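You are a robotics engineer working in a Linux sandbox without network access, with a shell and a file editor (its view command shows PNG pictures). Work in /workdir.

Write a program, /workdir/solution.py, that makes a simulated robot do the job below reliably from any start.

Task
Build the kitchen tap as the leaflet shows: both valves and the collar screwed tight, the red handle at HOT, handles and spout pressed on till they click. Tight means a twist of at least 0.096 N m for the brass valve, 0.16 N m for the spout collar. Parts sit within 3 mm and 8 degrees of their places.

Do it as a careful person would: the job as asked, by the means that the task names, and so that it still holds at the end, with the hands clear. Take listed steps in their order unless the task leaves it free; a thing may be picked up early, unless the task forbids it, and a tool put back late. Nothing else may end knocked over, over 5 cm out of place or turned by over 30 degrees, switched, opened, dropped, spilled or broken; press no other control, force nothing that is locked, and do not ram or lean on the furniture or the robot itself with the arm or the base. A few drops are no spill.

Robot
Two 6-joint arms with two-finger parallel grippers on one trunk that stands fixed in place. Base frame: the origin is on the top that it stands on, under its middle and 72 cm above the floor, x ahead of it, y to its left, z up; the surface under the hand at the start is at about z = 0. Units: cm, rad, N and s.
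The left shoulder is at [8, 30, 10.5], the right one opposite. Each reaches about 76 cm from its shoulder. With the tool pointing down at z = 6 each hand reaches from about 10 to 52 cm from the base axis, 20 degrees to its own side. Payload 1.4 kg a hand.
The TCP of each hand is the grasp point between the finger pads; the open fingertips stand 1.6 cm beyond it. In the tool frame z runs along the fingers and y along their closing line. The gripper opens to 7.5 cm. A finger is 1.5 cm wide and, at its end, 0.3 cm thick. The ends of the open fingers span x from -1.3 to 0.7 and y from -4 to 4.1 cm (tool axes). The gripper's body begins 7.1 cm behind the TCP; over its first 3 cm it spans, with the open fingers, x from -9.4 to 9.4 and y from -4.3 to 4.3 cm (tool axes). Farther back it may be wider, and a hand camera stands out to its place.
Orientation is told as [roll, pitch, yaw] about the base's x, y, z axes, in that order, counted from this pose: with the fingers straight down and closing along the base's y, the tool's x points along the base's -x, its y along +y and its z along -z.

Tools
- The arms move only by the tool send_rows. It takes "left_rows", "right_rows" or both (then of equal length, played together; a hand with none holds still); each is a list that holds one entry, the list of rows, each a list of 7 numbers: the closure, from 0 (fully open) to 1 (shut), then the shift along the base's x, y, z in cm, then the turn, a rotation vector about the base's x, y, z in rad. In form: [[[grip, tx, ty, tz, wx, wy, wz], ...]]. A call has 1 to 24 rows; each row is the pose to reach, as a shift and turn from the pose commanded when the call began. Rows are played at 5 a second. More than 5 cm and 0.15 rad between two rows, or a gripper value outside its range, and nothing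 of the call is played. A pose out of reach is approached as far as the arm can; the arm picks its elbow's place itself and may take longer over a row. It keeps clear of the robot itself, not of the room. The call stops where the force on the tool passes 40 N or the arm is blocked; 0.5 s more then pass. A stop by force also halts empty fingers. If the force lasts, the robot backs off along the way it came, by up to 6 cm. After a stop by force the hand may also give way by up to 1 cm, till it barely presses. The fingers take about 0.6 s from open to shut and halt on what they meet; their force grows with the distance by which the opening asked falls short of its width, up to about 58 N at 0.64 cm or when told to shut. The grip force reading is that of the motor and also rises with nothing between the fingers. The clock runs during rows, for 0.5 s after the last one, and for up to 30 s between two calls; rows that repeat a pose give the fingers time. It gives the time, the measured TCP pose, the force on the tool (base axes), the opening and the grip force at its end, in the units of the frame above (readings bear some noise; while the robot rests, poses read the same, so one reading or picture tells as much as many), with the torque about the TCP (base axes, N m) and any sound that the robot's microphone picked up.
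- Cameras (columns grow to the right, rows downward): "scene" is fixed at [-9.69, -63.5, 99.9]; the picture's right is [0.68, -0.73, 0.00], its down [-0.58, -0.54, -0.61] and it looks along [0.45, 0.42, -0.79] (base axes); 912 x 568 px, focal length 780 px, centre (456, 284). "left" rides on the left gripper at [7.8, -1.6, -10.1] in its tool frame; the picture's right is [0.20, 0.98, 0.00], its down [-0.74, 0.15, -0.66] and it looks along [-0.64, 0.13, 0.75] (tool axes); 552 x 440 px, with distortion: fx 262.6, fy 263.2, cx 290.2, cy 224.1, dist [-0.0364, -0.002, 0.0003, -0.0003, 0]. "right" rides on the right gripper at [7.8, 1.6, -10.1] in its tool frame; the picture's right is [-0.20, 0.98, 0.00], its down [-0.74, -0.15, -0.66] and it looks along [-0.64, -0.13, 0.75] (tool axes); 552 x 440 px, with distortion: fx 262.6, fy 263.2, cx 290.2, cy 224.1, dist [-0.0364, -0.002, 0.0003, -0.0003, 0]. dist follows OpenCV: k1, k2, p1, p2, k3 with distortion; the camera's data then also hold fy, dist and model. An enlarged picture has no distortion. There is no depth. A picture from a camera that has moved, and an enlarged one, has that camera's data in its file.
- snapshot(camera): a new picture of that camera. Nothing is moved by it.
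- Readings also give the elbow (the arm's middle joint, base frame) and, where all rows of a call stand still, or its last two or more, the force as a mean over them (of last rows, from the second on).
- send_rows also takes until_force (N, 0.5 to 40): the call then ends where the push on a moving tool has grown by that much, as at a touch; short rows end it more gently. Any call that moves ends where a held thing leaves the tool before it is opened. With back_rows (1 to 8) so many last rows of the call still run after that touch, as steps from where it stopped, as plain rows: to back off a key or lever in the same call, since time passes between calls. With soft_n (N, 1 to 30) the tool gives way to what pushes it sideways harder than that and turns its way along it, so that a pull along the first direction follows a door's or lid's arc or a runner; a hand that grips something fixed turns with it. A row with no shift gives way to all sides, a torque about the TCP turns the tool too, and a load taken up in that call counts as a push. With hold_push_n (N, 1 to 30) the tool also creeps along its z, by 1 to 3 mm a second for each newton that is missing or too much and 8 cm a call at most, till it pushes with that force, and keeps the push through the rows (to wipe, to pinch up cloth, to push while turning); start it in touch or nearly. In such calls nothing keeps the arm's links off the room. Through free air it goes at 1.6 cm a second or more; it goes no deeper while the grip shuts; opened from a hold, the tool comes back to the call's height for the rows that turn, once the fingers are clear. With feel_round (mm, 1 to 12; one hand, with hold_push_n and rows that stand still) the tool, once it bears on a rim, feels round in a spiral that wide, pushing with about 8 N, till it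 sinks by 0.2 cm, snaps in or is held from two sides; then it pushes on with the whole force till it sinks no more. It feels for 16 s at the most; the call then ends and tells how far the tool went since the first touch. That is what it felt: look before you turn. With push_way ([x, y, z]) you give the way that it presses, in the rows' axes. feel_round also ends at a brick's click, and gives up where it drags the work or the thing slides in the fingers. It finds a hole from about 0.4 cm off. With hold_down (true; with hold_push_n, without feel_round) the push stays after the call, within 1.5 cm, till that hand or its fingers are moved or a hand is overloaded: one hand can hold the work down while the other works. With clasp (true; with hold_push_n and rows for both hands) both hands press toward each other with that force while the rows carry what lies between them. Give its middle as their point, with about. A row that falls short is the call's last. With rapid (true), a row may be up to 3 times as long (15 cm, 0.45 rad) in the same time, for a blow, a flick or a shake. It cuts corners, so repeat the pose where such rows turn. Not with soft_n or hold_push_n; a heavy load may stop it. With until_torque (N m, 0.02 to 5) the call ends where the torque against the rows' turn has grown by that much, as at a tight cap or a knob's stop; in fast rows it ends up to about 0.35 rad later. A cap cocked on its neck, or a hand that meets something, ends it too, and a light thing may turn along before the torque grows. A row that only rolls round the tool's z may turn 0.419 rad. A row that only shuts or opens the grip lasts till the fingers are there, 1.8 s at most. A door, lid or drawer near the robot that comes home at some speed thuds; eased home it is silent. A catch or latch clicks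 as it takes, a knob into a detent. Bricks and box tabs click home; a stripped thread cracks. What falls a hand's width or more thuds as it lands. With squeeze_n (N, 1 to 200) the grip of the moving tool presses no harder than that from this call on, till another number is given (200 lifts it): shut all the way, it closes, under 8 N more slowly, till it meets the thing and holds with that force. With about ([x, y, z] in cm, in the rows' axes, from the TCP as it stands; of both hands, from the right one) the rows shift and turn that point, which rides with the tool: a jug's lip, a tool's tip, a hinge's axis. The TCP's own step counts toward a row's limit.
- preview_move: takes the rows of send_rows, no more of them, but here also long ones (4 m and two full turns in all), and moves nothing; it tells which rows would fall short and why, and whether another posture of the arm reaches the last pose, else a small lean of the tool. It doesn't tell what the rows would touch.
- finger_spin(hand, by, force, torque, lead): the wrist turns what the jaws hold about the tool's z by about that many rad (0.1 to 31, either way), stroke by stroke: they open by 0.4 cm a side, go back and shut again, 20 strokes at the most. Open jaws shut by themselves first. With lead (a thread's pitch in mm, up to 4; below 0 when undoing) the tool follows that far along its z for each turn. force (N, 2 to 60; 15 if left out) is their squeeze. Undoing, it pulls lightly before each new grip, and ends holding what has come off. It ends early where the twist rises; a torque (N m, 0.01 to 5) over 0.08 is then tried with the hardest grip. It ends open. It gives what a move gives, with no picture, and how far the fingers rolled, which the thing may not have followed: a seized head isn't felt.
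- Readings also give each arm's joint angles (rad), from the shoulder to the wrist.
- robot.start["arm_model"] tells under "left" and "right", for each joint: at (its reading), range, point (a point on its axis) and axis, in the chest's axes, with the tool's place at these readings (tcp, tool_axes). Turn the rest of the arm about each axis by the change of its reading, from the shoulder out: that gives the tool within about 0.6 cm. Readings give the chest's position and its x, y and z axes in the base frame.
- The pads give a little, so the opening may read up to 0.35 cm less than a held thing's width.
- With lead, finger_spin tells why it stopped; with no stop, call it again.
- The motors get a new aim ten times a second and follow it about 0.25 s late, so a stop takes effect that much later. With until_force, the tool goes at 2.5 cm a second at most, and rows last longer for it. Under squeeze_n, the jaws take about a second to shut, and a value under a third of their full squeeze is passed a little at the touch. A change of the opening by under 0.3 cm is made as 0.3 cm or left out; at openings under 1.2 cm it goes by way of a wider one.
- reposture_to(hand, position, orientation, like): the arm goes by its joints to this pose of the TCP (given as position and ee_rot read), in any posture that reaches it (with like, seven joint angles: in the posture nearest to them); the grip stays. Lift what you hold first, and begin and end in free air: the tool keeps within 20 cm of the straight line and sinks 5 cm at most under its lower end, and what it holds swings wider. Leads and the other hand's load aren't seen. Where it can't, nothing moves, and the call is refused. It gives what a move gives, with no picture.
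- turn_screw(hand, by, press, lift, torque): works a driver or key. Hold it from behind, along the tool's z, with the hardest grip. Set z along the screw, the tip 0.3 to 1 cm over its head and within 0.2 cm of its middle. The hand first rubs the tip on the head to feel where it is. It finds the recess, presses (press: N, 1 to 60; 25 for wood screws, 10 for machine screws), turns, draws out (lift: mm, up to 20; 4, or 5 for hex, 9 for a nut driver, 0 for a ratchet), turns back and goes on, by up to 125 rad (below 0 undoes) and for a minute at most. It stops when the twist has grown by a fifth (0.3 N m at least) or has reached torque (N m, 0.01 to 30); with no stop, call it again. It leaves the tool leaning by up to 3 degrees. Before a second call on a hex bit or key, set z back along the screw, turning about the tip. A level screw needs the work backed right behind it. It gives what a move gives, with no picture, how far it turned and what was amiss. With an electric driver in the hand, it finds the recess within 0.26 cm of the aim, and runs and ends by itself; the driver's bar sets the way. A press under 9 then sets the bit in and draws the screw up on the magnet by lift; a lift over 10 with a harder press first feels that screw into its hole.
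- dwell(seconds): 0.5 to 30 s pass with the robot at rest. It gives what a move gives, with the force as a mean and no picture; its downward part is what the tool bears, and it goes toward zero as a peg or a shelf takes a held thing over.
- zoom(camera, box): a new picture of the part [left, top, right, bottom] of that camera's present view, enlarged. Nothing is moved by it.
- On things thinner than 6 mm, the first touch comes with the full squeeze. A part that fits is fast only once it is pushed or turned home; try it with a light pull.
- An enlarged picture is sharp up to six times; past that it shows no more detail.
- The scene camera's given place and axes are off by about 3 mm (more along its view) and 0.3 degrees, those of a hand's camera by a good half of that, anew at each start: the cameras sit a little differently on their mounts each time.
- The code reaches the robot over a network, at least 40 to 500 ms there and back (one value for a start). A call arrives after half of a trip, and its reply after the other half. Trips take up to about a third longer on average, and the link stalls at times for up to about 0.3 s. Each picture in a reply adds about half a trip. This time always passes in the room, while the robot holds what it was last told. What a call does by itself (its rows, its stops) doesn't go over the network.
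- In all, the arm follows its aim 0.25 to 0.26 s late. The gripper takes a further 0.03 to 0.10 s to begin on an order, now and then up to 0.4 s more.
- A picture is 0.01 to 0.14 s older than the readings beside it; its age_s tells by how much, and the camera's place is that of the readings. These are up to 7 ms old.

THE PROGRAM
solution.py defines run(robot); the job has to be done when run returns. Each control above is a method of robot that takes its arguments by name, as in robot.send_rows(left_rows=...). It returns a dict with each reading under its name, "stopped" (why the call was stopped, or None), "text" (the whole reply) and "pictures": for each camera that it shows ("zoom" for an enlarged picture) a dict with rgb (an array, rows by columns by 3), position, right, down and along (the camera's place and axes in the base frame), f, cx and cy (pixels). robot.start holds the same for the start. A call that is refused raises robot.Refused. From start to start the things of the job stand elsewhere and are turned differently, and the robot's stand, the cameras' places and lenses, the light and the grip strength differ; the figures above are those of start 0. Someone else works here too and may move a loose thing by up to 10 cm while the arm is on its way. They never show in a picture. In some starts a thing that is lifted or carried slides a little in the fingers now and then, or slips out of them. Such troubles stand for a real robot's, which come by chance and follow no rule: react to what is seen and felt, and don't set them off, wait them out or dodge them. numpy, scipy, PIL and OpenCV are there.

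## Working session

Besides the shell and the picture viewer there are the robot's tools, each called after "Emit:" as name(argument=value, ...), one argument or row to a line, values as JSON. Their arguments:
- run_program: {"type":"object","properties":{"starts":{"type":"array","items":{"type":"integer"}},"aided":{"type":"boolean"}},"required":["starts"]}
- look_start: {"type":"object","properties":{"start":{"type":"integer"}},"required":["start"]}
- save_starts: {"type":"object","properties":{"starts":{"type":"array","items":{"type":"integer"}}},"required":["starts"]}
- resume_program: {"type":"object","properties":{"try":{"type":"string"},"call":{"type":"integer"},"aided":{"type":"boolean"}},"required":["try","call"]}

Start 0 reads:
time_s: 0.0
left_position: [39.77, 29.56, 11.05]
left_ee_rot: [-0.007, 0.014, 0.002]
left_wrist_force: [-0.3, -0.1, -0.2]
left_torque: [0.0, 0.0, 0.02]
left_grip_width: 7.49
left_gripper_force: 0.0
left_joint angles: [0.009, 0.442, 0.0, 1.346, 1.368, 1.564, 0.01]
left_elbow: [19.3, 29.88, 34.39]
right_position: [39.86, -29.61, 12.04]
right_ee_rot: [0.005, 0.024, -0.002]
right_wrist_force: [-0.1, -0.2, -0.3]
right_torque: [0.0, -0.01, 0.0]
right_grip_width: 7.49
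right_gripper_force: 0.1
right_joint angles: [0.007, 0.457, 0.0, 1.283, 1.424, 1.566, 0.009]
right_elbow: [19.69, -29.91, 34.2]
chest position: [0.01, -0.01, 10.49]
chest axes: [[1.0, 0.0, 0.0], [0.0, 1.0, 0.0], [0.0, 0.0, 1.0]]
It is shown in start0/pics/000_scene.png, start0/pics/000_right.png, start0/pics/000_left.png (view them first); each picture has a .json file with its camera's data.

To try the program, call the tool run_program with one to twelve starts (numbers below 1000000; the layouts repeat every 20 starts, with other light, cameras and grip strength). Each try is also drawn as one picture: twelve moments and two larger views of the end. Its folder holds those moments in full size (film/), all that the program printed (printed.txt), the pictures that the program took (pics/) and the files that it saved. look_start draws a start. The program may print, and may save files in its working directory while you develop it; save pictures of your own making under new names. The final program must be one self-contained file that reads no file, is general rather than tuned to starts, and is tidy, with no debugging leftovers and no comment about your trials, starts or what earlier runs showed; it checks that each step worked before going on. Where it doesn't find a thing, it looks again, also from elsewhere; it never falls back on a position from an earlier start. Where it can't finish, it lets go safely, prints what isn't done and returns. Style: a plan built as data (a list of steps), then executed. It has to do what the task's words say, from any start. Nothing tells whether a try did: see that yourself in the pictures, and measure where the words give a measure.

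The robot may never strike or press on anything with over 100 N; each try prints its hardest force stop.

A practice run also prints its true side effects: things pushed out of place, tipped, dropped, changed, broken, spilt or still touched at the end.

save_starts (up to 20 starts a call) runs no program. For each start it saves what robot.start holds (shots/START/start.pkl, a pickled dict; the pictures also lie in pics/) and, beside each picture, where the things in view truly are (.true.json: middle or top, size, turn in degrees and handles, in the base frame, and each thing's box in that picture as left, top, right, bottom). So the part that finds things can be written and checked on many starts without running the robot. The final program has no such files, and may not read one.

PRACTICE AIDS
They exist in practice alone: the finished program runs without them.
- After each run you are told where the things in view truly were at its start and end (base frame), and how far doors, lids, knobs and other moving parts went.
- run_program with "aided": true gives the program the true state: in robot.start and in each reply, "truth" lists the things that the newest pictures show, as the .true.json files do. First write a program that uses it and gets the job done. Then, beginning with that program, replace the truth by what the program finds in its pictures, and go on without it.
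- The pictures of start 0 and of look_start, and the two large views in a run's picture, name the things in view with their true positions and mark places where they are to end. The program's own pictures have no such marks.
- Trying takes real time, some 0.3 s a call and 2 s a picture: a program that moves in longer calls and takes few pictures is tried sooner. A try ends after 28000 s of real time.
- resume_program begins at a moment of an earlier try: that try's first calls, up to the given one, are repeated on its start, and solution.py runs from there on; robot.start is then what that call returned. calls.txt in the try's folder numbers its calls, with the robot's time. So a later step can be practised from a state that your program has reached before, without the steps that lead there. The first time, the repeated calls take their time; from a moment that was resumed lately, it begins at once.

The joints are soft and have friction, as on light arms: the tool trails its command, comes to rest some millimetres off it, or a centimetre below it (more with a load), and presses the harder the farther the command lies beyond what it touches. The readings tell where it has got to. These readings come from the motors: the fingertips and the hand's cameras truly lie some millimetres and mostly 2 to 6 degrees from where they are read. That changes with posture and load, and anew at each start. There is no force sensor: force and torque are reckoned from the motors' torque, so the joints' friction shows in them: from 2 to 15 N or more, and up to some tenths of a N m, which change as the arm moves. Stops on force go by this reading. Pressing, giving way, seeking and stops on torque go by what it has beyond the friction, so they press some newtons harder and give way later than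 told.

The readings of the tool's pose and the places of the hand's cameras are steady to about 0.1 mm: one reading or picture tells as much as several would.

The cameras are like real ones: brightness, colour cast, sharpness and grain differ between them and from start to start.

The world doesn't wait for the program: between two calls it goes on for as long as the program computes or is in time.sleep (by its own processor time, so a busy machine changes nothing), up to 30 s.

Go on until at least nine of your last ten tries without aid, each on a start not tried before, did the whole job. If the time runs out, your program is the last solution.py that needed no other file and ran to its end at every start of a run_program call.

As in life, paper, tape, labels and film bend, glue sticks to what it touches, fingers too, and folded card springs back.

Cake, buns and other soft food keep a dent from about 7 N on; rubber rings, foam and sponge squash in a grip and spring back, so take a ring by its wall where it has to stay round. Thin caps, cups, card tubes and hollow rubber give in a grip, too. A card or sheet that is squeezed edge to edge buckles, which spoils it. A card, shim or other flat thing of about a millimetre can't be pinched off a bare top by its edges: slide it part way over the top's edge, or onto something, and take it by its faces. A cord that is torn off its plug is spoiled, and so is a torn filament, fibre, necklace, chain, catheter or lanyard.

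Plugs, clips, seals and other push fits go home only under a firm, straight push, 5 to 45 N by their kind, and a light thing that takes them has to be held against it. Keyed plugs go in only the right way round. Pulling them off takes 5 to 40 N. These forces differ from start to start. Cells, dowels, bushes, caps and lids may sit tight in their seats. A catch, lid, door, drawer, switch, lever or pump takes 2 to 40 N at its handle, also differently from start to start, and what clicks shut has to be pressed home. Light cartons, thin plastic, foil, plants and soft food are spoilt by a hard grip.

```bash
cd /workdir; ls -laR . | head -50; cat start0/pics/*.json; nproc; free -g; python3 -c "import sys,cv2,scipy,numpy;print(sys.version,cv2.__version__,scipy.__version__,numpy.__version__)"
```

```text
.:
total 16
drwxr-xr-x  4 agent agent 4096 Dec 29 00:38 .
drwxr-xr-x 22 root  root  4096 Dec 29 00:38 ..
drwxr-xr-x  2 agent agent 4096 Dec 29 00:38 pics
drwxr-xr-x  3 agent agent 4096 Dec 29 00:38 start0

./pics:
total 8
drwxr-xr-x 2 agent agent 4096 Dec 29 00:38 .
drwxr-xr-x 4 agent agent 4096 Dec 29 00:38 ..

./start0:
total 12
drwxr-xr-x 3 agent agent 4096 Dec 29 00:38 .
drwxr-xr-x 4 agent agent 4096 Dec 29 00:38 ..
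drwxr-xr-x 2 agent agent 4096 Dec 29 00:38 pics

./start0/pics:
total 1440
drwxr-xr-x 2 agent agent   4096 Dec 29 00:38 .
drwxr-xr-x 3 agent agent   4096 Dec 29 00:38 ..
-rw-r--r-- 1 agent agent    272 Jan  1  1970 000_left.json
-rw-r--r-- 1 agent agent 298284 Jan  1  1970 000_left.png
-rw-r--r-- 1 agent agent    277 Jan  1  1970 000_right.json
-rw-r--r-- 1 agent agent 371318 Jan  1  1970 000_right.png
-rw-r--r-- 1 agent agent    190 Jan  1  1970 000_scene.json
-rw-r--r-- 1 agent agent 781836 Jan  1  1970 000_scene.png
{"position": [32.1, 27.9, 21.25], "right": [-0.2039, 0.979, -0.0055], "down": [0.7477, 0.1593, 0.6446], "along": [0.6319, 0.1274, -0.7645], "f": 262.6, "cx": 290.2, "cy": 224.1, "fy": 263.2, "dist": [-0.0364, -0.002, 0.0003, -0.0003, 0], "model": "radial", "age_s": 0.024}{"position": [32.43, -27.99, 22.31], "right": [0.2044, 0.9788, -0.0013], "down": [0.7547, -0.1567, 0.6371], "along": [0.6234, -0.1312, -0.7708], "f": 262.6, "cx": 290.2, "cy": 224.1, "fy": 263.2, "dist": [-0.0364, -0.002, 0.0003, -0.0003, 0], "model": "radial", "age_s": 0.017}{"position": [-9.69, -63.5, 99.9], "right": [0.6804, -0.7329, 0.0], "down": [-0.5784, -0.537, -0.614], "along": [0.45, 0.4178, -0.7893], "f": 780.3, "cx": 456.0, "cy": 284.0, "age_s": 0.064}2
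               total        used        free      shared  buff/cache   available
Mem:               3           0           3           0           0           3
Swap:              0           0           0
3.13.15 (main, Aug  5 2026, 12:25:43) [GCC 15.3.0] 4.12.0 1.16.1 2.3.5
```

View /workdir/start0/pics/000_scene.png

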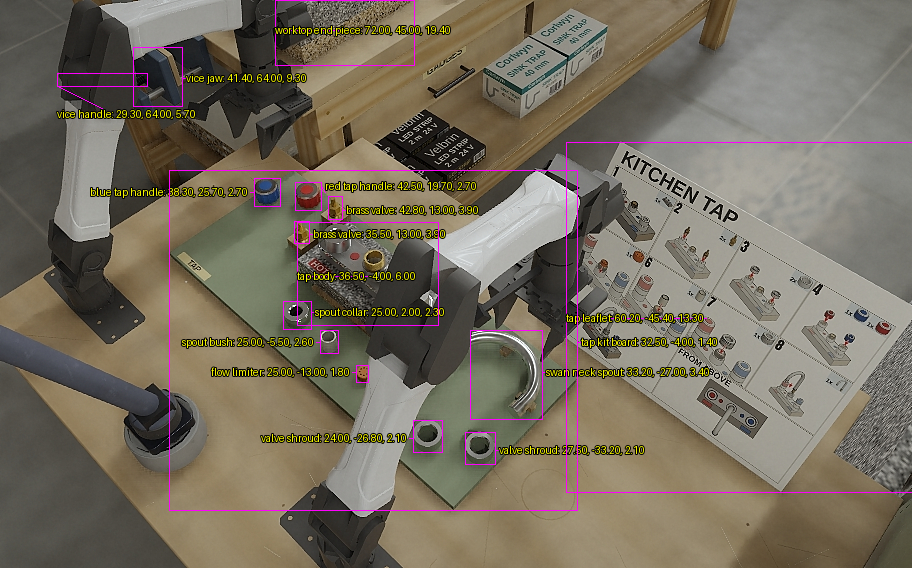

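View /workdir/start0/pics/000_right.png

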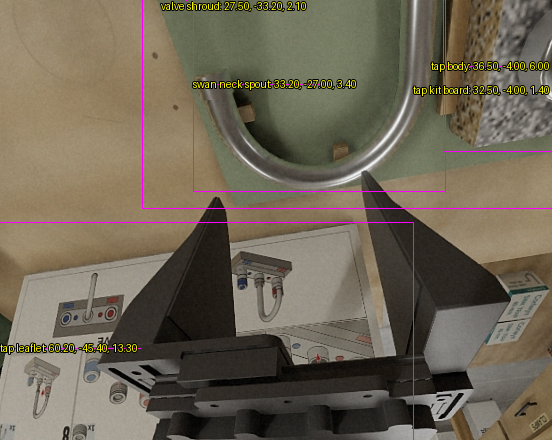

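View /workdir/start0/pics/000_left.png

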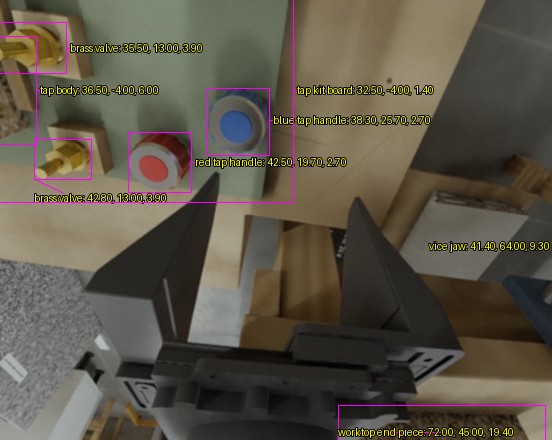

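Emit:
save_starts(
  starts=[0,1,2,3,4,5,6,7,8,9,10,11,12,13,14,15,16,17,18,19],
)

```text
shots/0: start.pkl, pics/000_scene.true.json, pics/000_right.true.json, pics/000_left.true.json
shots/1: start.pkl, pics/000_scene.true.json, pics/000_right.true.json, pics/000_left.true.json
shots/2: start.pkl, pics/000_scene.true.json, pics/000_right.true.json, pics/000_left.true.json
shots/3: start.pkl, pics/000_scene.true.json, pics/000_right.true.json, pics/000_left.true.json
shots/4: start.pkl, pics/000_scene.true.json, pics/000_right.true.json, pics/000_left.true.json
shots/5: start.pkl, pics/000_scene.true.json, pics/000_right.true.json, pics/000_left.true.json
shots/6: start.pkl, pics/000_scene.true.json, pics/000_right.true.json, pics/000_left.true.json
shots/7: start.pkl, pics/000_scene.true.json, pics/000_right.true.json, pics/000_left.true.json
shots/8: start.pkl, pics/000_scene.true.json, pics/000_right.true.json, pics/000_left.true.json
shots/9: start.pkl, pics/000_scene.true.json, pics/000_right.true.json, pics/000_left.true.json
shots/10: start.pkl, pics/000_scene.true.json, pics/000_right.true.json, pics/000_left.true.json
shots/11: start.pkl, pics/000_scene.true.json, pics/000_right.true.json, pics/000_left.true.json
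shots/12: start.pkl, pics/000_scene.true.json, pics/000_right.true.json, pics/000_left.true.json
shots/13: start.pkl, pics/000_scene.true.json, pics/000_right.true.json, pics/000_left.true.json
shots/14: start.pkl, pics/000_scene.true.json, pics/000_right.true.json, pics/000_left.true.json
shots/15: start.pkl, pics/000_scene.true.json, pics/000_right.true.json, pics/000_left.true.json
shots/16: start.pkl, pics/000_scene.true.json, pics/000_right.true.json, pics/000_left.true.json
shots/17: start.pkl, pics/000_scene.true.json, pics/000_right.true.json, pics/000_left.true.json
shots/18: start.pkl, pics/000_scene.true.json, pics/000_right.true.json, pics/000_left.true.json
shots/19: start.pkl, pics/000_scene.true.json, pics/000_right.true.json, pics/000_left.true.json
```

Emit:
look_start(
  start=1,
)

```text
time_s: 0.0
left_position: [39.71, 29.54, 10.73]
left_ee_rot: [-0.009, 0.014, 0.0]
left_wrist_force: [-0.5, 0.6, -0.8]
left_torque: [-0.03, -0.01, 0.0]
left_grip_width: 7.49
left_gripper_force: 0.1
left_joint angles: [0.009, 0.438, 0.0, 1.361, 1.356, 1.562, 0.007]
left_elbow: [19.2, 29.9, 34.39]
right_position: [39.92, -29.65, 12.71]
right_ee_rot: [0.007, 0.019, 0.017]
right_wrist_force: [0.1, 0.0, 0.2]
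right_torque: [-0.01, 0.01, -0.01]
right_grip_width: 7.49
right_gripper_force: 0.0
right_joint angles: [0.009, 0.457, 0.0, 1.255, 1.447, 1.564, -0.009]
right_elbow: [19.7, -29.9, 34.2]
chest position: [0.01, -0.01, 10.5]
chest axes: [[1.0, 0.0, 0.0], [0.0, 1.0, 0.0], [0.0, 0.0, 1.0]]
pictures: runs/002_start1/pics/000_scene.png, runs/002_start1/pics/000_right.png, runs/002_start1/pics/000_left.png
```

```bash
cd /workdir; cat shots/0/pics/000_scene.true.json; echo; python3 -c "
import pickle
s=pickle.load(open('shots/0/start.pkl','rb'))
for k,v in s.items():
    if k=='pictures':
        for c,p in v.items(): print(c,{a:(b if a!='rgb' else b.shape) for a,b in p.items()})
    else: print(k,v)
"
```

```text
{"time_s": 0.0, "things": [{"name": "valve shroud", "centre": [24.0, -26.8, 2.1], "size": [4.0, 4.0, 1.8], "yaw": -90.0, "tilt": 0, "foot_top_z": [1.2, 3.0], "box": [413, 420, 442, 452]}, {"name": "valve shroud", "centre": [27.5, -33.2, 2.1], "size": [4.0, 4.0, 1.8], "yaw": -90.0, "tilt": 0, "foot_top_z": [1.2, 3.0], "box": [465, 432, 495, 464]}, {"name": "flow limiter", "centre": [25.0, -13.0, 1.8], "size": [2.2, 2.2, 1.2], "yaw": -90.0, "tilt": 0, "foot_top_z": [1.2, 2.4], "box": [356, 365, 368, 382]}, {"name": "spout bush", "centre": [25.0, -5.5, 2.6], "size": [2.3, 2.3, 2.8], "yaw": -90.0, "tilt": 0, "foot_top_z": [1.2, 4.0], "box": [320, 330, 338, 353]}, {"name": "brass valve", "centre": [35.5, 13.0, 3.9], "size": [2.4, 2.4, 5.4], "yaw": -90.0, "tilt": 0, "foot_top_z": [1.2, 6.6], "box": [294, 221, 309, 243]}, {"name": "red tap handle", "centre": [42.5, 19.7, 2.7], "size": [4.1, 4.1, 3.0], "yaw": -90.0, "tilt": 0, "foot_top_z": [1.2, 4.3], "box": [295, 182, 321, 210]}, {"name": "brass valve", "centre": [42.8, 13.0, 3.9], "size": [2.4, 2.4, 5.4], "yaw": -90.0, "tilt":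 0, "foot_top_z": [1.2, 6.6], "box": [328, 196, 342, 219]}, {"name": "blue tap handle", "centre": [38.3, 25.7, 2.7], "size": [4.1, 4.1, 3.0], "yaw": -90.0, "tilt": 0, "foot_top_z": [1.2, 4.3], "box": [254, 178, 280, 206]}, {"name": "spout collar", "centre": [25.0, 2.0, 2.3], "size": [3.8, 3.8, 2.2], "yaw": -90.0, "tilt": 0, "foot_top_z": [1.2, 3.4], "box": [283, 301, 311, 329]}, {"name": "swan neck spout", "centre": [33.2, -27.0, 3.4], "size": [2.4, 15.3, 21.5], "yaw": -125.0, "tilt": 90, "foot_top_z": [2.2, 4.6], "box": [470, 330, 542, 419]}, {"name": "tap leaflet", "centre": [60.2, -45.4, 13.3], "size": [42.0, 19.3, 26.5], "yaw": -90.0, "tilt": 0, "foot_top_z": [0.0, 26.5], "box": [566, 142, 912, 492]}, {"name": "tap body", "centre": [36.5, -4.0, 6.0], "size": [25.0, 11.0, 9.6], "yaw": -90.0, "tilt": 0, "foot_top_z": [1.2, 10.8], "box": [297, 222, 438, 325]}, {"name": "tap kit board", "centre": [32.5, -4.0, 1.4], "size": [64.0, 26.5, 2.8], "yaw": -90.0, "tilt": 0, "foot_top_z": [0.0, 2.8], "box": [169, 170, 577, 510]}, {"name": "vice jaw", "centre": [41.4, 64.0, 9.3], "moves": "slides", "axis": [1.0, 0.0, 0.0], "now": -0.2, "shut_open": [-0.2, 5.5], "box": [133, 47, 182, 106]}, {"name": "worktop end piece", "centre": [72.0, 45.0, 19.4], "size": [30.0, 20.0, 10.8], "yaw": 0.0, "tilt": 0, "foot_top_z": [14.0, 24.8], "box": [275, 0, 414, 65]}, {"name": "vice handle", "centre": [29.3, 64.0, 5.7], "handles": [[26.7, 64.0, 10.5]], "moves": "turns", "axis": [1.0, 0.0, 0.0], "pivot": [30.0, 64.0, 5.7], "now": 0.0, "shut_open": [0.0, 4900.0], "box": [57, 73, 147, 86]}]}
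stopped None
text time_s: 0.0
left_position: [39.77, 29.56, 11.05]
left_ee_rot: [-0.007, 0.014, 0.002]
left_wrist_force: [-0.3, -0.1, -0.2]
left_torque: [0.0, 0.0, 0.02]
left_grip_width: 7.49
left_gripper_force: 0.0
left_joint angles: [0.009, 0.442, 0.0, 1.346, 1.368, 1.564, 0.01]
left_elbow: [19.3, 29.88, 34.39]
right_position: [39.86, -29.61, 12.04]
right_ee_rot: [0.005, 0.024, -0.002]
right_wrist_force: [-0.1, -0.2, -0.3]
right_torque: [0.0, -0.01, 0.0]
right_grip_width: 7.49
right_gripper_force: 0.1
right_joint angles: [0.007, 0.457, 0.0, 1.283, 1.424, 1.566, 0.009]
right_elbow: [19.69, -29.91, 34.2]
chest position: [0.01, -0.01, 10.49]
chest axes: [[1.0, 0.0, 0.0], [0.0, 1.0, 0.0], [0.0, 0.0, 1.0]]
time_s 0.0
left_position [39.77, 29.56, 11.05]
left_ee_rot [-0.007, 0.014, 0.002]
left_wrist_force [-0.3, -0.1, -0.2]
left_torque [0.0, 0.0, 0.02]
left_grip_width 7.49
left_gripper_force 0.0
left_joint angles [0.009, 0.442, 0.0, 1.346, 1.368, 1.564, 0.01]
left_elbow [19.3, 29.88, 34.39]
right_position [39.86, -29.61, 12.04]
right_ee_rot [0.005, 0.024, -0.002]
right_wrist_force [-0.1, -0.2, -0.3]
right_torque [0.0, -0.01, 0.0]
right_grip_width 7.49
right_gripper_force 0.1
right_joint angles [0.007, 0.457, 0.0, 1.283, 1.424, 1.566, 0.009]
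right_elbow [19.69, -29.91, 34.2]
chest position [0.01, -0.01, 10.49]
chest axes [[1.0, 0.0, 0.0], [0.0, 1.0, 0.0], [0.0, 0.0, 1.0]]
scene {'position': array([ -9.69, -63.5 ,  99.9 ]), 'right': array([ 0.6804, -0.7329,  0.    ]), 'down': array([-0.5784, -0.537 , -0.614 ]), 'along': array([ 0.45  ,  0.4178, -0.7893]), 'f': 780.3, 'cx': 456.0, 'cy': 284.0, 'age_s': 0.064, 'rgb': (568, 912, 3)}
right {'position': array([ 32.43, -27.99,  22.31]), 'right': array([ 0.2044,  0.9788, -0.0013]), 'down': array([ 0.7547, -0.1567,  0.6371]), 'along': array([ 0.6234, -0.1312, -0.7708]), 'f': 262.6, 'cx': 290.2, 'cy': 224.1, 'fy': 263.2, 'dist': array([-0.0364, -0.002 ,  0.0003, -0.0003,  0.    ]), 'model': 'radial', 'age_s': 0.017, 'rgb': (440, 552, 3)}
left {'position': array([32.1 , 27.9 , 21.25]), 'right': array([-0.2039,  0.979 , -0.0055]), 'down': array([0.7477, 0.1593, 0.6446]), 'along': array([ 0.6319,  0.1274, -0.7645]), 'f': 262.6, 'cx': 290.2, 'cy': 224.1, 'fy': 263.2, 'dist': array([-0.0364, -0.002 ,  0.0003, -0.0003,  0.    ]), 'model': 'radial', 'age_s': 0.024, 'rgb': (440, 552, 3)}
arm_model {'left': {'at': [0.00838, 0.44104, 0.0, 1.34478, 1.36886, 1.56399, 0.0096], 'range': [[-2.58309, 3.01942], [-1.53589, 2.05949], [0.0, 0.0], [0.03491, 3.05433], [-1.53589, 1.53589], [0.03491, 3.10669], [-2.05949, 2.05949]], 'point': [[6.0, 30.0, -4.09], [8.0, 29.98, 0.0], [8.0, 29.98, 0.0], [19.27, 29.89, 23.88], [44.49, 29.68, 24.51], [48.34, 29.65, 17.06], [44.34, 29.66, 13.58]], 'axis': [[0.0, 0.0, -1.0], [0.0084, 1.0, 0.0], [0.0, 0.0, 0.0], [0.0084, 1.0, 0.0], [0.0084, 1.0, 0.0], [0.9999, -0.0084, -0.0132], [0.0132, 0.0067, 0.9999]], 'slides': [False, False, False, False, False, False, False], 'tcp': [39.77, 29.56, 0.54], 'tool_axes': [[-0.9999, -0.0013, 0.0132], [-0.0014, 1.0, -0.0067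], [-0.0132, -0.0067, -0.9999]]}, 'right': {'at': [0.0075, 0.4578, 0.0, 1.28317, 1.42506, 1.56521, 0.00873], 'range': [[-2.58309, 3.01942], [-1.53589, 2.05949], [0.0, 0.0], [0.03491, 3.05433], [-1.53589, 1.53589], [0.03491, 3.10669], [-2.05949, 2.05949]], 'point': [[6.0, -30.0, -4.09], [8.0, -29.98, 0.0], [8.0, -29.98, 0.0], [19.67, -29.9, 23.69], [44.83, -29.71, 25.45], [48.6, -29.68, 17.96], [44.56, -29.69, 14.53]], 'axis': [[0.0, 0.0, 1.0], [-0.0075, 1.0, 0.0], [0.0, 0.0, 0.0], [-0.0075, 1.0, 0.0], [-0.0075, 1.0, 0.0], [-0.9997, -0.0075, 0.0242], [-0.0243, 0.0055, -0.9997]], 'slides': [False, False, False, False, False, False, False], 'tcp': [39.85, -29.61, 1.54], 'tool_axes': [[-0.9997, 0.0012, 0.0243], [0.0013, 1.0, 0.0055], [-0.0243, 0.0055, -0.9997]]}}
```

View /workdir/runs/002_start1/pics/000_scene.png

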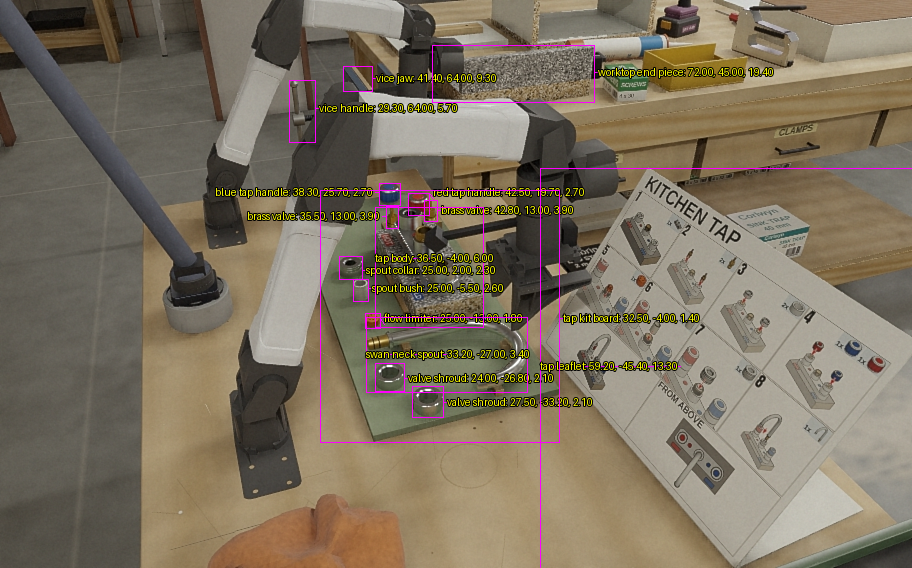

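```bash
cd /workdir; python3 -c "
import json,pickle
for i in range(20):
    th={}
    allt=[]
    for c in ['scene','left','right']:
        for t in json.load(open(f'shots/{i}/pics/000_{c}.true.json'))['things']:
            k=(t['name'],tuple(t['centre']))
            if k not in th: th[k]=t
    s=pickle.load(open(f'shots/{i}/start.pkl','rb'))
    print('==',i,s['pictures']['scene']['position'],s['pictures']['scene']['f'],s['pictures']['scene']['rgb'].shape,s['left_position'],s['right_position'],s['chest position'])
    print('   '+'; '.join(f\"{k[0]} {k[1]} {t.get('yaw')}\" for k,t in sorted(th.items()) if 'vice' not in k[0] and 'worktop' not in k[0]))
"
```

```text
== 0 [ -9.69 -63.5   99.9 ] 780.3 (568, 912, 3) [39.77, 29.56, 11.05] [39.86, -29.61, 12.04] [0.01, -0.01, 10.49]
   blue tap handle (38.3, 25.7, 2.7) -90.0; brass valve (35.5, 13.0, 3.9) -90.0; brass valve (42.8, 13.0, 3.9) -90.0; flow limiter (25.0, -13.0, 1.8) -90.0; red tap handle (42.5, 19.7, 2.7) -90.0; spout bush (25.0, -5.5, 2.6) -90.0; spout collar (25.0, 2.0, 2.3) -90.0; swan neck spout (33.2, -27.0, 3.4) -125.0; tap body (36.5, -4.0, 6.0) -90.0; tap kit board (32.5, -4.0, 1.4) -90.0; tap leaflet (60.2, -45.4, 13.3) -90.0; valve shroud (24.0, -26.8, 2.1) -90.0; valve shroud (27.5, -33.2, 2.1) -90.0
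== 1 [   7.31 -100.47   69.33] 719.5 (568, 912, 3) [39.71, 29.54, 10.73] [39.92, -29.65, 12.71] [0.01, -0.01, 10.5]
   blue tap handle (38.3, 25.7, 2.7) -90.0; brass valve (35.5, 13.0, 3.9) -90.0; brass valve (42.8, 13.0, 3.9) -90.0; flow limiter (25.0, -13.0, 1.8) -90.0; red tap handle (42.5, 19.7, 2.7) -90.0; spout bush (25.0, -5.5, 2.6) -90.0; spout collar (25.0, 2.0, 2.3) -90.0; swan neck spout (33.2, -27.0, 3.4) -125.0; tap body (36.5, -4.0, 6.0) -90.0; tap kit board (32.5, -4.0, 1.4) -90.0; tap leaflet (59.2, -45.4, 13.3) -86.0; valve shroud (24.0, -26.8, 2.1) -90.0; valve shroud (27.5, -33.2, 2.1) -90.0
== 2 [-62.26  83.79  45.1 ] 780.3 (568, 912, 3) [39.61, 29.6, 11.47] [39.85, -29.65, 12.01] [-0.01, -0.01, 10.48]
   blue tap handle (38.3, 25.7, 2.7) -90.0; brass valve (35.5, 13.0, 3.9) -90.0; brass valve (42.8, 13.0, 3.9) -90.0; flow limiter (25.0, -13.0, 1.8) -90.0; red tap handle (42.5, 19.7, 2.7) -90.0; spout bush (25.0, -5.5, 2.6) -90.0; spout collar (25.0, 2.0, 2.3) -90.0; swan neck spout (33.2, -27.0, 3.4) -125.0; tap body (36.5, -4.0, 6.0) -90.0; tap kit board (32.5, -4.0, 1.4) -90.0; tap leaflet (60.0, -44.3, 13.3) -88.0; valve shroud (24.0, -26.8, 2.1) -90.0; valve shroud (27.5, -33.2, 2.1) -90.0
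== 3 [ -74.96 -108.21  125.11] 780.3 (568, 912, 3) [39.62, 29.56, 11.68] [39.54, -29.62, 12.3] [0.01, -0.0, 10.51]
   blue tap handle (38.3, 25.7, 2.7) -90.0; brass valve (35.5, 13.0, 3.9) -90.0; brass valve (42.8, 13.0, 3.9) -90.0; flow limiter (25.0, -13.0, 1.8) -90.0; red tap handle (42.5, 19.7, 2.7) -90.0; spout bush (25.0, -5.5, 2.6) -90.0; spout collar (25.0, 2.0, 2.3) -90.0; swan neck spout (33.2, -27.0, 3.4) -125.0; tap body (36.5, -4.0, 6.0) -90.0; tap kit board (32.5, -4.0, 1.4) -90.0; tap leaflet (59.9, -43.7, 13.3) -93.0; valve shroud (24.0, -26.8, 2.1) -90.0; valve shroud (27.5, -33.2, 2.1) -90.0
== 4 [ -25.09 -122.8   148.34] 780.3 (568, 912, 3) [39.75, 29.61, 11.53] [39.75, -29.61, 12.06] [0.01, 0.01, 10.49]
   blue tap handle (38.3, 25.7, 2.7) -90.0; brass valve (35.5, 13.0, 3.9) -90.0; brass valve (42.8, 13.0, 3.9) -90.0; orange t-shirt (7.7, -59.7, 4.4) None; red tap handle (42.5, 19.7, 2.7) -90.0; spout bush (25.0, -5.5, 2.6) -90.0; spout collar (25.0, 2.0, 2.3) -90.0; swan neck spout (33.2, -27.0, 3.4) -125.0; tap body (36.5, -4.0, 6.0) -90.0; tap kit board (32.5, -4.0, 1.4) -90.0; tap leaflet (60.9, -45.1, 13.3) -88.0; valve shroud (24.0, -26.8, 2.1) -90.0; valve shroud (27.5, -33.2, 2.1) -90.0
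== 5 [-22.5   -3.43 143.68] 780.3 (568, 912, 3) [39.7, 29.6, 12.61] [39.93, -29.59, 12.75] [-0.02, 0.01, 10.5]
   blue tap handle (38.3, 25.7, 2.7) -90.0; brass valve (35.5, 13.0, 3.9) -90.0; brass valve (42.8, 13.0, 3.9) -90.0; flow limiter (25.0, -13.0, 1.8) -90.0; orange t-shirt (7.7, -59.7, 4.4) None; red tap handle (42.5, 19.7, 2.7) -90.0; spout bush (25.0, -5.5, 2.6) -90.0; spout collar (25.0, 2.0, 2.3) -90.0; swan neck spout (33.2, -27.0, 3.4) -125.0; tap body (36.5, -4.0, 6.0) -90.0; tap kit board (32.5, -4.0, 1.4) -90.0; tap leaflet (58.6, -43.6, 13.3) -93.0; valve shroud (24.0, -26.8, 2.1) -90.0
== 6 [-20.08 -91.92 119.84] 780.3 (568, 912, 3) [39.6, 29.59, 11.5] [39.66, -29.55, 12.06] [0.01, -0.01, 10.5]
   blue tap handle (38.3, 25.7, 2.7) -90.0; brass valve (35.5, 13.0, 3.9) -90.0; brass valve (42.8, 13.0, 3.9) -90.0; orange t-shirt (7.7, -59.7, 4.4) None; red tap handle (42.5, 19.7, 2.7) -90.0; spout bush (25.0, -5.5, 2.6) -90.0; spout collar (25.0, 2.0, 2.3) -90.0; swan neck spout (33.2, -27.0, 3.4) -125.0; tap body (36.5, -4.0, 6.0) -90.0; tap kit board (32.5, -4.0, 1.4) -90.0; tap leaflet (58.2, -44.9, 13.3) -91.0; valve shroud (24.0, -26.8, 2.1) -90.0; valve shroud (27.5, -33.2, 2.1) -90.0
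== 7 [  16.03 -110.3    43.19] 780.3 (568, 912, 3) [39.58, 29.63, 11.53] [39.7, -29.64, 12.05] [0.01, 0.0, 10.5]
   blue tap handle (38.3, 25.7, 2.7) -90.0; brass valve (35.5, 13.0, 3.9) -90.0; brass valve (42.8, 13.0, 3.9) -90.0; flow limiter (25.0, -13.0, 1.8) -90.0; red tap handle (42.5, 19.7, 2.7) -90.0; spout bush (25.0, -5.5, 2.6) -90.0; spout collar (25.0, 2.0, 2.3) -90.0; swan neck spout (33.2, -27.0, 3.4) -125.0; tap body (36.5, -4.0, 6.0) -90.0; tap kit board (32.5, -4.0, 1.4) -90.0; tap leaflet (61.0, -44.0, 13.3) -90.0; valve shroud (24.0, -26.8, 2.1) -90.0; valve shroud (27.5, -33.2, 2.1) -90.0
== 8 [   7.51 -110.11   47.97] 780.3 (568, 912, 3) [39.42, 29.63, 11.67] [39.62, -29.6, 12.22] [-0.01, 0.01, 10.5]
   blue tap handle (38.3, 25.7, 2.7) -90.0; brass valve (35.5, 13.0, 3.9) -90.0; brass valve (42.8, 13.0, 3.9) -90.0; flow limiter (25.0, -13.0, 1.8) -90.0; red tap handle (42.5, 19.7, 2.7) -90.0; spout bush (25.0, -5.5, 2.6) -90.0; spout collar (25.0, 2.0, 2.3) -90.0; swan neck spout (33.2, -27.0, 3.4) -125.0; tap body (36.5, -4.0, 6.0) -90.0; tap kit board (32.5, -4.0, 1.4) -90.0; tap leaflet (59.9, -45.8, 13.3) -86.0; valve shroud (24.0, -26.8, 2.1) -90.0; valve shroud (27.5, -33.2, 2.1) -90.0
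== 9 [-32.18 -73.35  77.58] 780.3 (568, 912, 3) [39.52, 29.62, 11.5] [39.73, -29.55, 12.06] [0.02, 0.02, 10.49]
   blue tap handle (38.3, 25.7, 2.7) -90.0; brass valve (35.5, 13.0, 3.9) -90.0; brass valve (42.8, 13.0, 3.9) -90.0; flow limiter (25.0, -13.0, 1.8) -90.0; red tap handle (42.5, 19.7, 2.7) -90.0; spout bush (25.0, -5.5, 2.6) -90.0; spout collar (25.0, 2.0, 2.3) -90.0; swan neck spout (33.2, -27.0, 3.4) -125.0; tap body (36.5, -4.0, 6.0) -90.0; tap kit board (32.5, -4.0, 1.4) -90.0; tap leaflet (57.8, -45.2, 13.3) -88.0; valve shroud (24.0, -26.8, 2.1) -90.0; valve shroud (27.5, -33.2, 2.1) -90.0
== 10 [-21.46   9.24 143.53] 780.3 (568, 912, 3) [39.64, 29.6, 11.54] [39.74, -29.57, 12.08] [0.01, -0.01, 10.51]
   blue tap handle (38.3, 25.7, 2.7) -90.0; brass valve (35.5, 13.0, 3.9) -90.0; brass valve (42.8, 13.0, 3.9) -90.0; flow limiter (25.0, -13.0, 1.8) -90.0; red tap handle (42.5, 19.7, 2.7) -90.0; spout bush (25.0, -5.5, 2.6) -90.0; spout collar (25.0, 2.0, 2.3) -90.0; swan neck spout (33.2, -27.0, 3.4) -125.0; tap body (36.5, -4.0, 6.0) -90.0; tap kit board (32.5, -4.0, 1.4) -90.0; tap leaflet (58.9, -44.2, 13.3) -90.0; valve shroud (24.0, -26.8, 2.1) -90.0; valve shroud (27.5, -33.2, 2.1) -90.0
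== 11 [   4.26 -140.27   62.42] 780.3 (568, 912, 3) [39.8, 29.6, 11.65] [39.78, -29.58, 12.08] [-0.01, 0.01, 10.53]
   blue tap handle (38.3, 25.7, 2.7) -90.0; brass valve (35.5, 13.0, 3.9) -90.0; brass valve (42.8, 13.0, 3.9) -90.0; flow limiter (25.0, -13.0, 1.8) -90.0; red tap handle (42.5, 19.7, 2.7) -90.0; spout bush (25.0, -5.5, 2.6) -90.0; spout collar (25.0, 2.0, 2.3) -90.0; swan neck spout (33.2, -27.0, 3.4) -125.0; tap body (36.5, -4.0, 6.0) -90.0; tap kit board (32.5, -4.0, 1.4) -90.0; tap leaflet (60.3, -44.2, 13.3) -88.0; valve shroud (24.0, -26.8, 2.1) -90.0; valve shroud (27.5, -33.2, 2.1) -90.0
== 12 [-23.92 -82.34  72.58] 780.3 (568, 912, 3) [39.81, 29.59, 10.93] [39.71, -29.64, 12.06] [-0.03, -0.01, 10.5]
   blue tap handle (38.3, 25.7, 2.7) -90.0; brass valve (35.5, 13.0, 3.9) -90.0; brass valve (42.8, 13.0, 3.9) -90.0; orange t-shirt (7.7, -59.7, 4.4) None; red tap handle (42.5, 19.7, 2.7) -90.0; spout bush (25.0, -5.5, 2.6) -90.0; spout collar (25.0, 2.0, 2.3) -90.0; swan neck spout (33.2, -27.0, 3.4) -125.0; tap body (36.5, -4.0, 6.0) -90.0; tap kit board (32.5, -4.0, 1.4) -90.0; tap leaflet (59.6, -43.7, 13.3) -90.0; valve shroud (24.0, -26.8, 2.1) -90.0; valve shroud (27.5, -33.2, 2.1) -90.0
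== 13 [-17.42 -94.38 118.31] 780.3 (568, 912, 3) [39.81, 29.56, 11.77] [39.76, -29.66, 12.06] [-0.0, 0.01, 10.52]
   blue tap handle (38.3, 25.7, 2.7) -90.0; brass valve (35.5, 13.0, 3.9) -90.0; brass valve (42.8, 13.0, 3.9) -90.0; orange t-shirt (7.7, -59.7, 4.4) None; red tap handle (42.5, 19.7, 2.7) -90.0; spout bush (25.0, -5.5, 2.6) -90.0; spout collar (25.0, 2.0, 2.3) -90.0; swan neck spout (33.2, -27.0, 3.4) -125.0; tap body (36.5, -4.0, 6.0) -90.0; tap kit board (32.5, -4.0, 1.4) -90.0; tap leaflet (59.0, -43.5, 13.3) -90.0; valve shroud (24.0, -26.8, 2.1) -90.0; valve shroud (27.5, -33.2, 2.1) -90.0
== 14 [-22.43 -77.35 130.17] 780.3 (568, 912, 3) [39.59, 29.57, 12.36] [39.96, -29.6, 12.74] [0.0, -0.01, 10.48]
   blue tap handle (38.3, 25.7, 2.7) -90.0; brass valve (35.5, 13.0, 3.9) -90.0; brass valve (42.8, 13.0, 3.9) -90.0; orange t-shirt (7.7, -59.7, 4.4) None; red tap handle (42.5, 19.7, 2.7) -90.0; spout bush (25.0, -5.5, 2.6) -90.0; spout collar (25.0, 2.0, 2.3) -90.0; swan neck spout (33.2, -27.0, 3.4) -125.0; tap body (36.5, -4.0, 6.0) -90.0; tap kit board (32.5, -4.0, 1.4) -90.0; tap leaflet (59.4, -45.5, 13.3) -87.0; valve shroud (24.0, -26.8, 2.1) -90.0; valve shroud (27.5, -33.2, 2.1) -90.0
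== 15 [-15.4  -84.48 129.17] 780.3 (568, 912, 3) [39.8, 29.55, 11.0] [39.7, -29.63, 12.06] [-0.01, 0.01, 10.5]
   blue tap handle (38.3, 25.7, 2.7) -90.0; brass valve (35.5, 13.0, 3.9) -90.0; brass valve (42.8, 13.0, 3.9) -90.0; orange t-shirt (7.7, -59.7, 4.4) None; red tap handle (42.5, 19.7, 2.7) -90.0; spout bush (25.0, -5.5, 2.6) -90.0; spout collar (25.0, 2.0, 2.3) -90.0; swan neck spout (33.2, -27.0, 3.4) -125.0; tap body (36.5, -4.0, 6.0) -90.0; tap kit board (32.5, -4.0, 1.4) -90.0; tap leaflet (59.5, -45.8, 13.3) -85.0; valve shroud (24.0, -26.8, 2.1) -90.0; valve shroud (27.5, -33.2, 2.1) -90.0
== 16 [ -48.72 -101.46   90.4 ] 780.3 (568, 912, 3) [39.71, 29.55, 11.54] [39.72, -29.56, 12.07] [-0.01, -0.0, 10.52]
   blue tap handle (38.3, 25.7, 2.7) -90.0; brass valve (35.5, 13.0, 3.9) -90.0; brass valve (42.8, 13.0, 3.9) -90.0; orange t-shirt (7.7, -59.7, 4.4) None; red tap handle (42.5, 19.7, 2.7) -90.0; spout bush (25.0, -5.5, 2.6) -90.0; spout collar (25.0, 2.0, 2.3) -90.0; swan neck spout (33.2, -27.0, 3.4) -125.0; tap body (36.5, -4.0, 6.0) -90.0; tap kit board (32.5, -4.0, 1.4) -90.0; tap leaflet (61.5, -43.9, 13.3) -90.0; valve shroud (24.0, -26.8, 2.1) -90.0; valve shroud (27.5, -33.2, 2.1) -90.0
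== 17 [-15.97 -77.38  85.81] 780.3 (568, 912, 3) [39.36, 29.58, 11.66] [39.79, -29.54, 12.09] [0.01, -0.02, 10.49]
   blue tap handle (38.3, 25.7, 2.7) -90.0; brass valve (35.5, 13.0, 3.9) -90.0; brass valve (42.8, 13.0, 3.9) -90.0; red tap handle (42.5, 19.7, 2.7) -90.0; spout bush (25.0, -5.5, 2.6) -90.0; spout collar (25.0, 2.0, 2.3) -90.0; swan neck spout (33.2, -27.0, 3.4) -125.0; tap body (36.5, -4.0, 6.0) -90.0; tap kit board (32.5, -4.0, 1.4) -90.0; tap leaflet (60.6, -44.5, 13.3) -87.0; valve shroud (24.0, -26.8, 2.1) -90.0; valve shroud (27.5, -33.2, 2.1) -90.0
== 18 [ 10.3  -98.48  69.3 ] 693.2 (568, 912, 3) [39.66, 29.6, 11.56] [39.73, -29.58, 12.08] [0.0, -0.01, 10.5]
   blue tap handle (38.3, 25.7, 2.7) -90.0; brass valve (35.5, 13.0, 3.9) -90.0; brass valve (42.8, 13.0, 3.9) -90.0; flow limiter (25.0, -13.0, 1.8) -90.0; red tap handle (42.5, 19.7, 2.7) -90.0; spout bush (25.0, -5.5, 2.6) -90.0; spout collar (25.0, 2.0, 2.3) -90.0; swan neck spout (33.2, -27.0, 3.4) -125.0; tap body (36.5, -4.0, 6.0) -90.0; tap kit board (32.5, -4.0, 1.4) -90.0; tap leaflet (58.0, -43.9, 13.3) -90.0; valve shroud (24.0, -26.8, 2.1) -90.0; valve shroud (27.5, -33.2, 2.1) -90.0
== 19 [-11.09  -2.15 111.17] 780.3 (568, 912, 3) [39.65, 29.58, 11.48] [39.84, -29.61, 11.99] [-0.0, 0.01, 10.5]
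   blue tap handle (38.3, 25.7, 2.7) -90.0; brass valve (35.5, 13.0, 3.9) -90.0; brass valve (42.8, 13.0, 3.9) -90.0; flow limiter (25.0, -13.0, 1.8) -90.0; orange t-shirt (7.7, -59.7, 4.4) None; red tap handle (42.5, 19.7, 2.7) -90.0; spout bush (25.0, -5.5, 2.6) -90.0; spout collar (25.0, 2.0, 2.3) -90.0; swan neck spout (33.2, -27.0, 3.4) -125.0; tap body (36.5, -4.0, 6.0) -90.0; tap kit board (32.5, -4.0, 1.4) -90.0; tap leaflet (58.4, -44.3, 13.3) -91.0; valve shroud (24.0, -26.8, 2.1) -90.0; valve shroud (27.5, -33.2, 2.1) -90.0
```

```bash
cd /workdir; mkdir -p tmp; python3 -c "
import cv2,numpy as np,pickle
for g in range(0,20,4):
    ims=[cv2.cvtColor(pickle.load(open(f'shots/{i}/start.pkl','rb'))['pictures']['scene']['rgb'],cv2.COLOR_RGB2BGR) for i in range(g,g+4)]
    ims=[cv2.resize(x,(912,568)) for x in ims]
    cv2.imwrite(f'tmp/sc{g}.png',np.vstack([np.hstack(ims[:2]),np.hstack(ims[2:])]))
"
```

```text
(no output)
```

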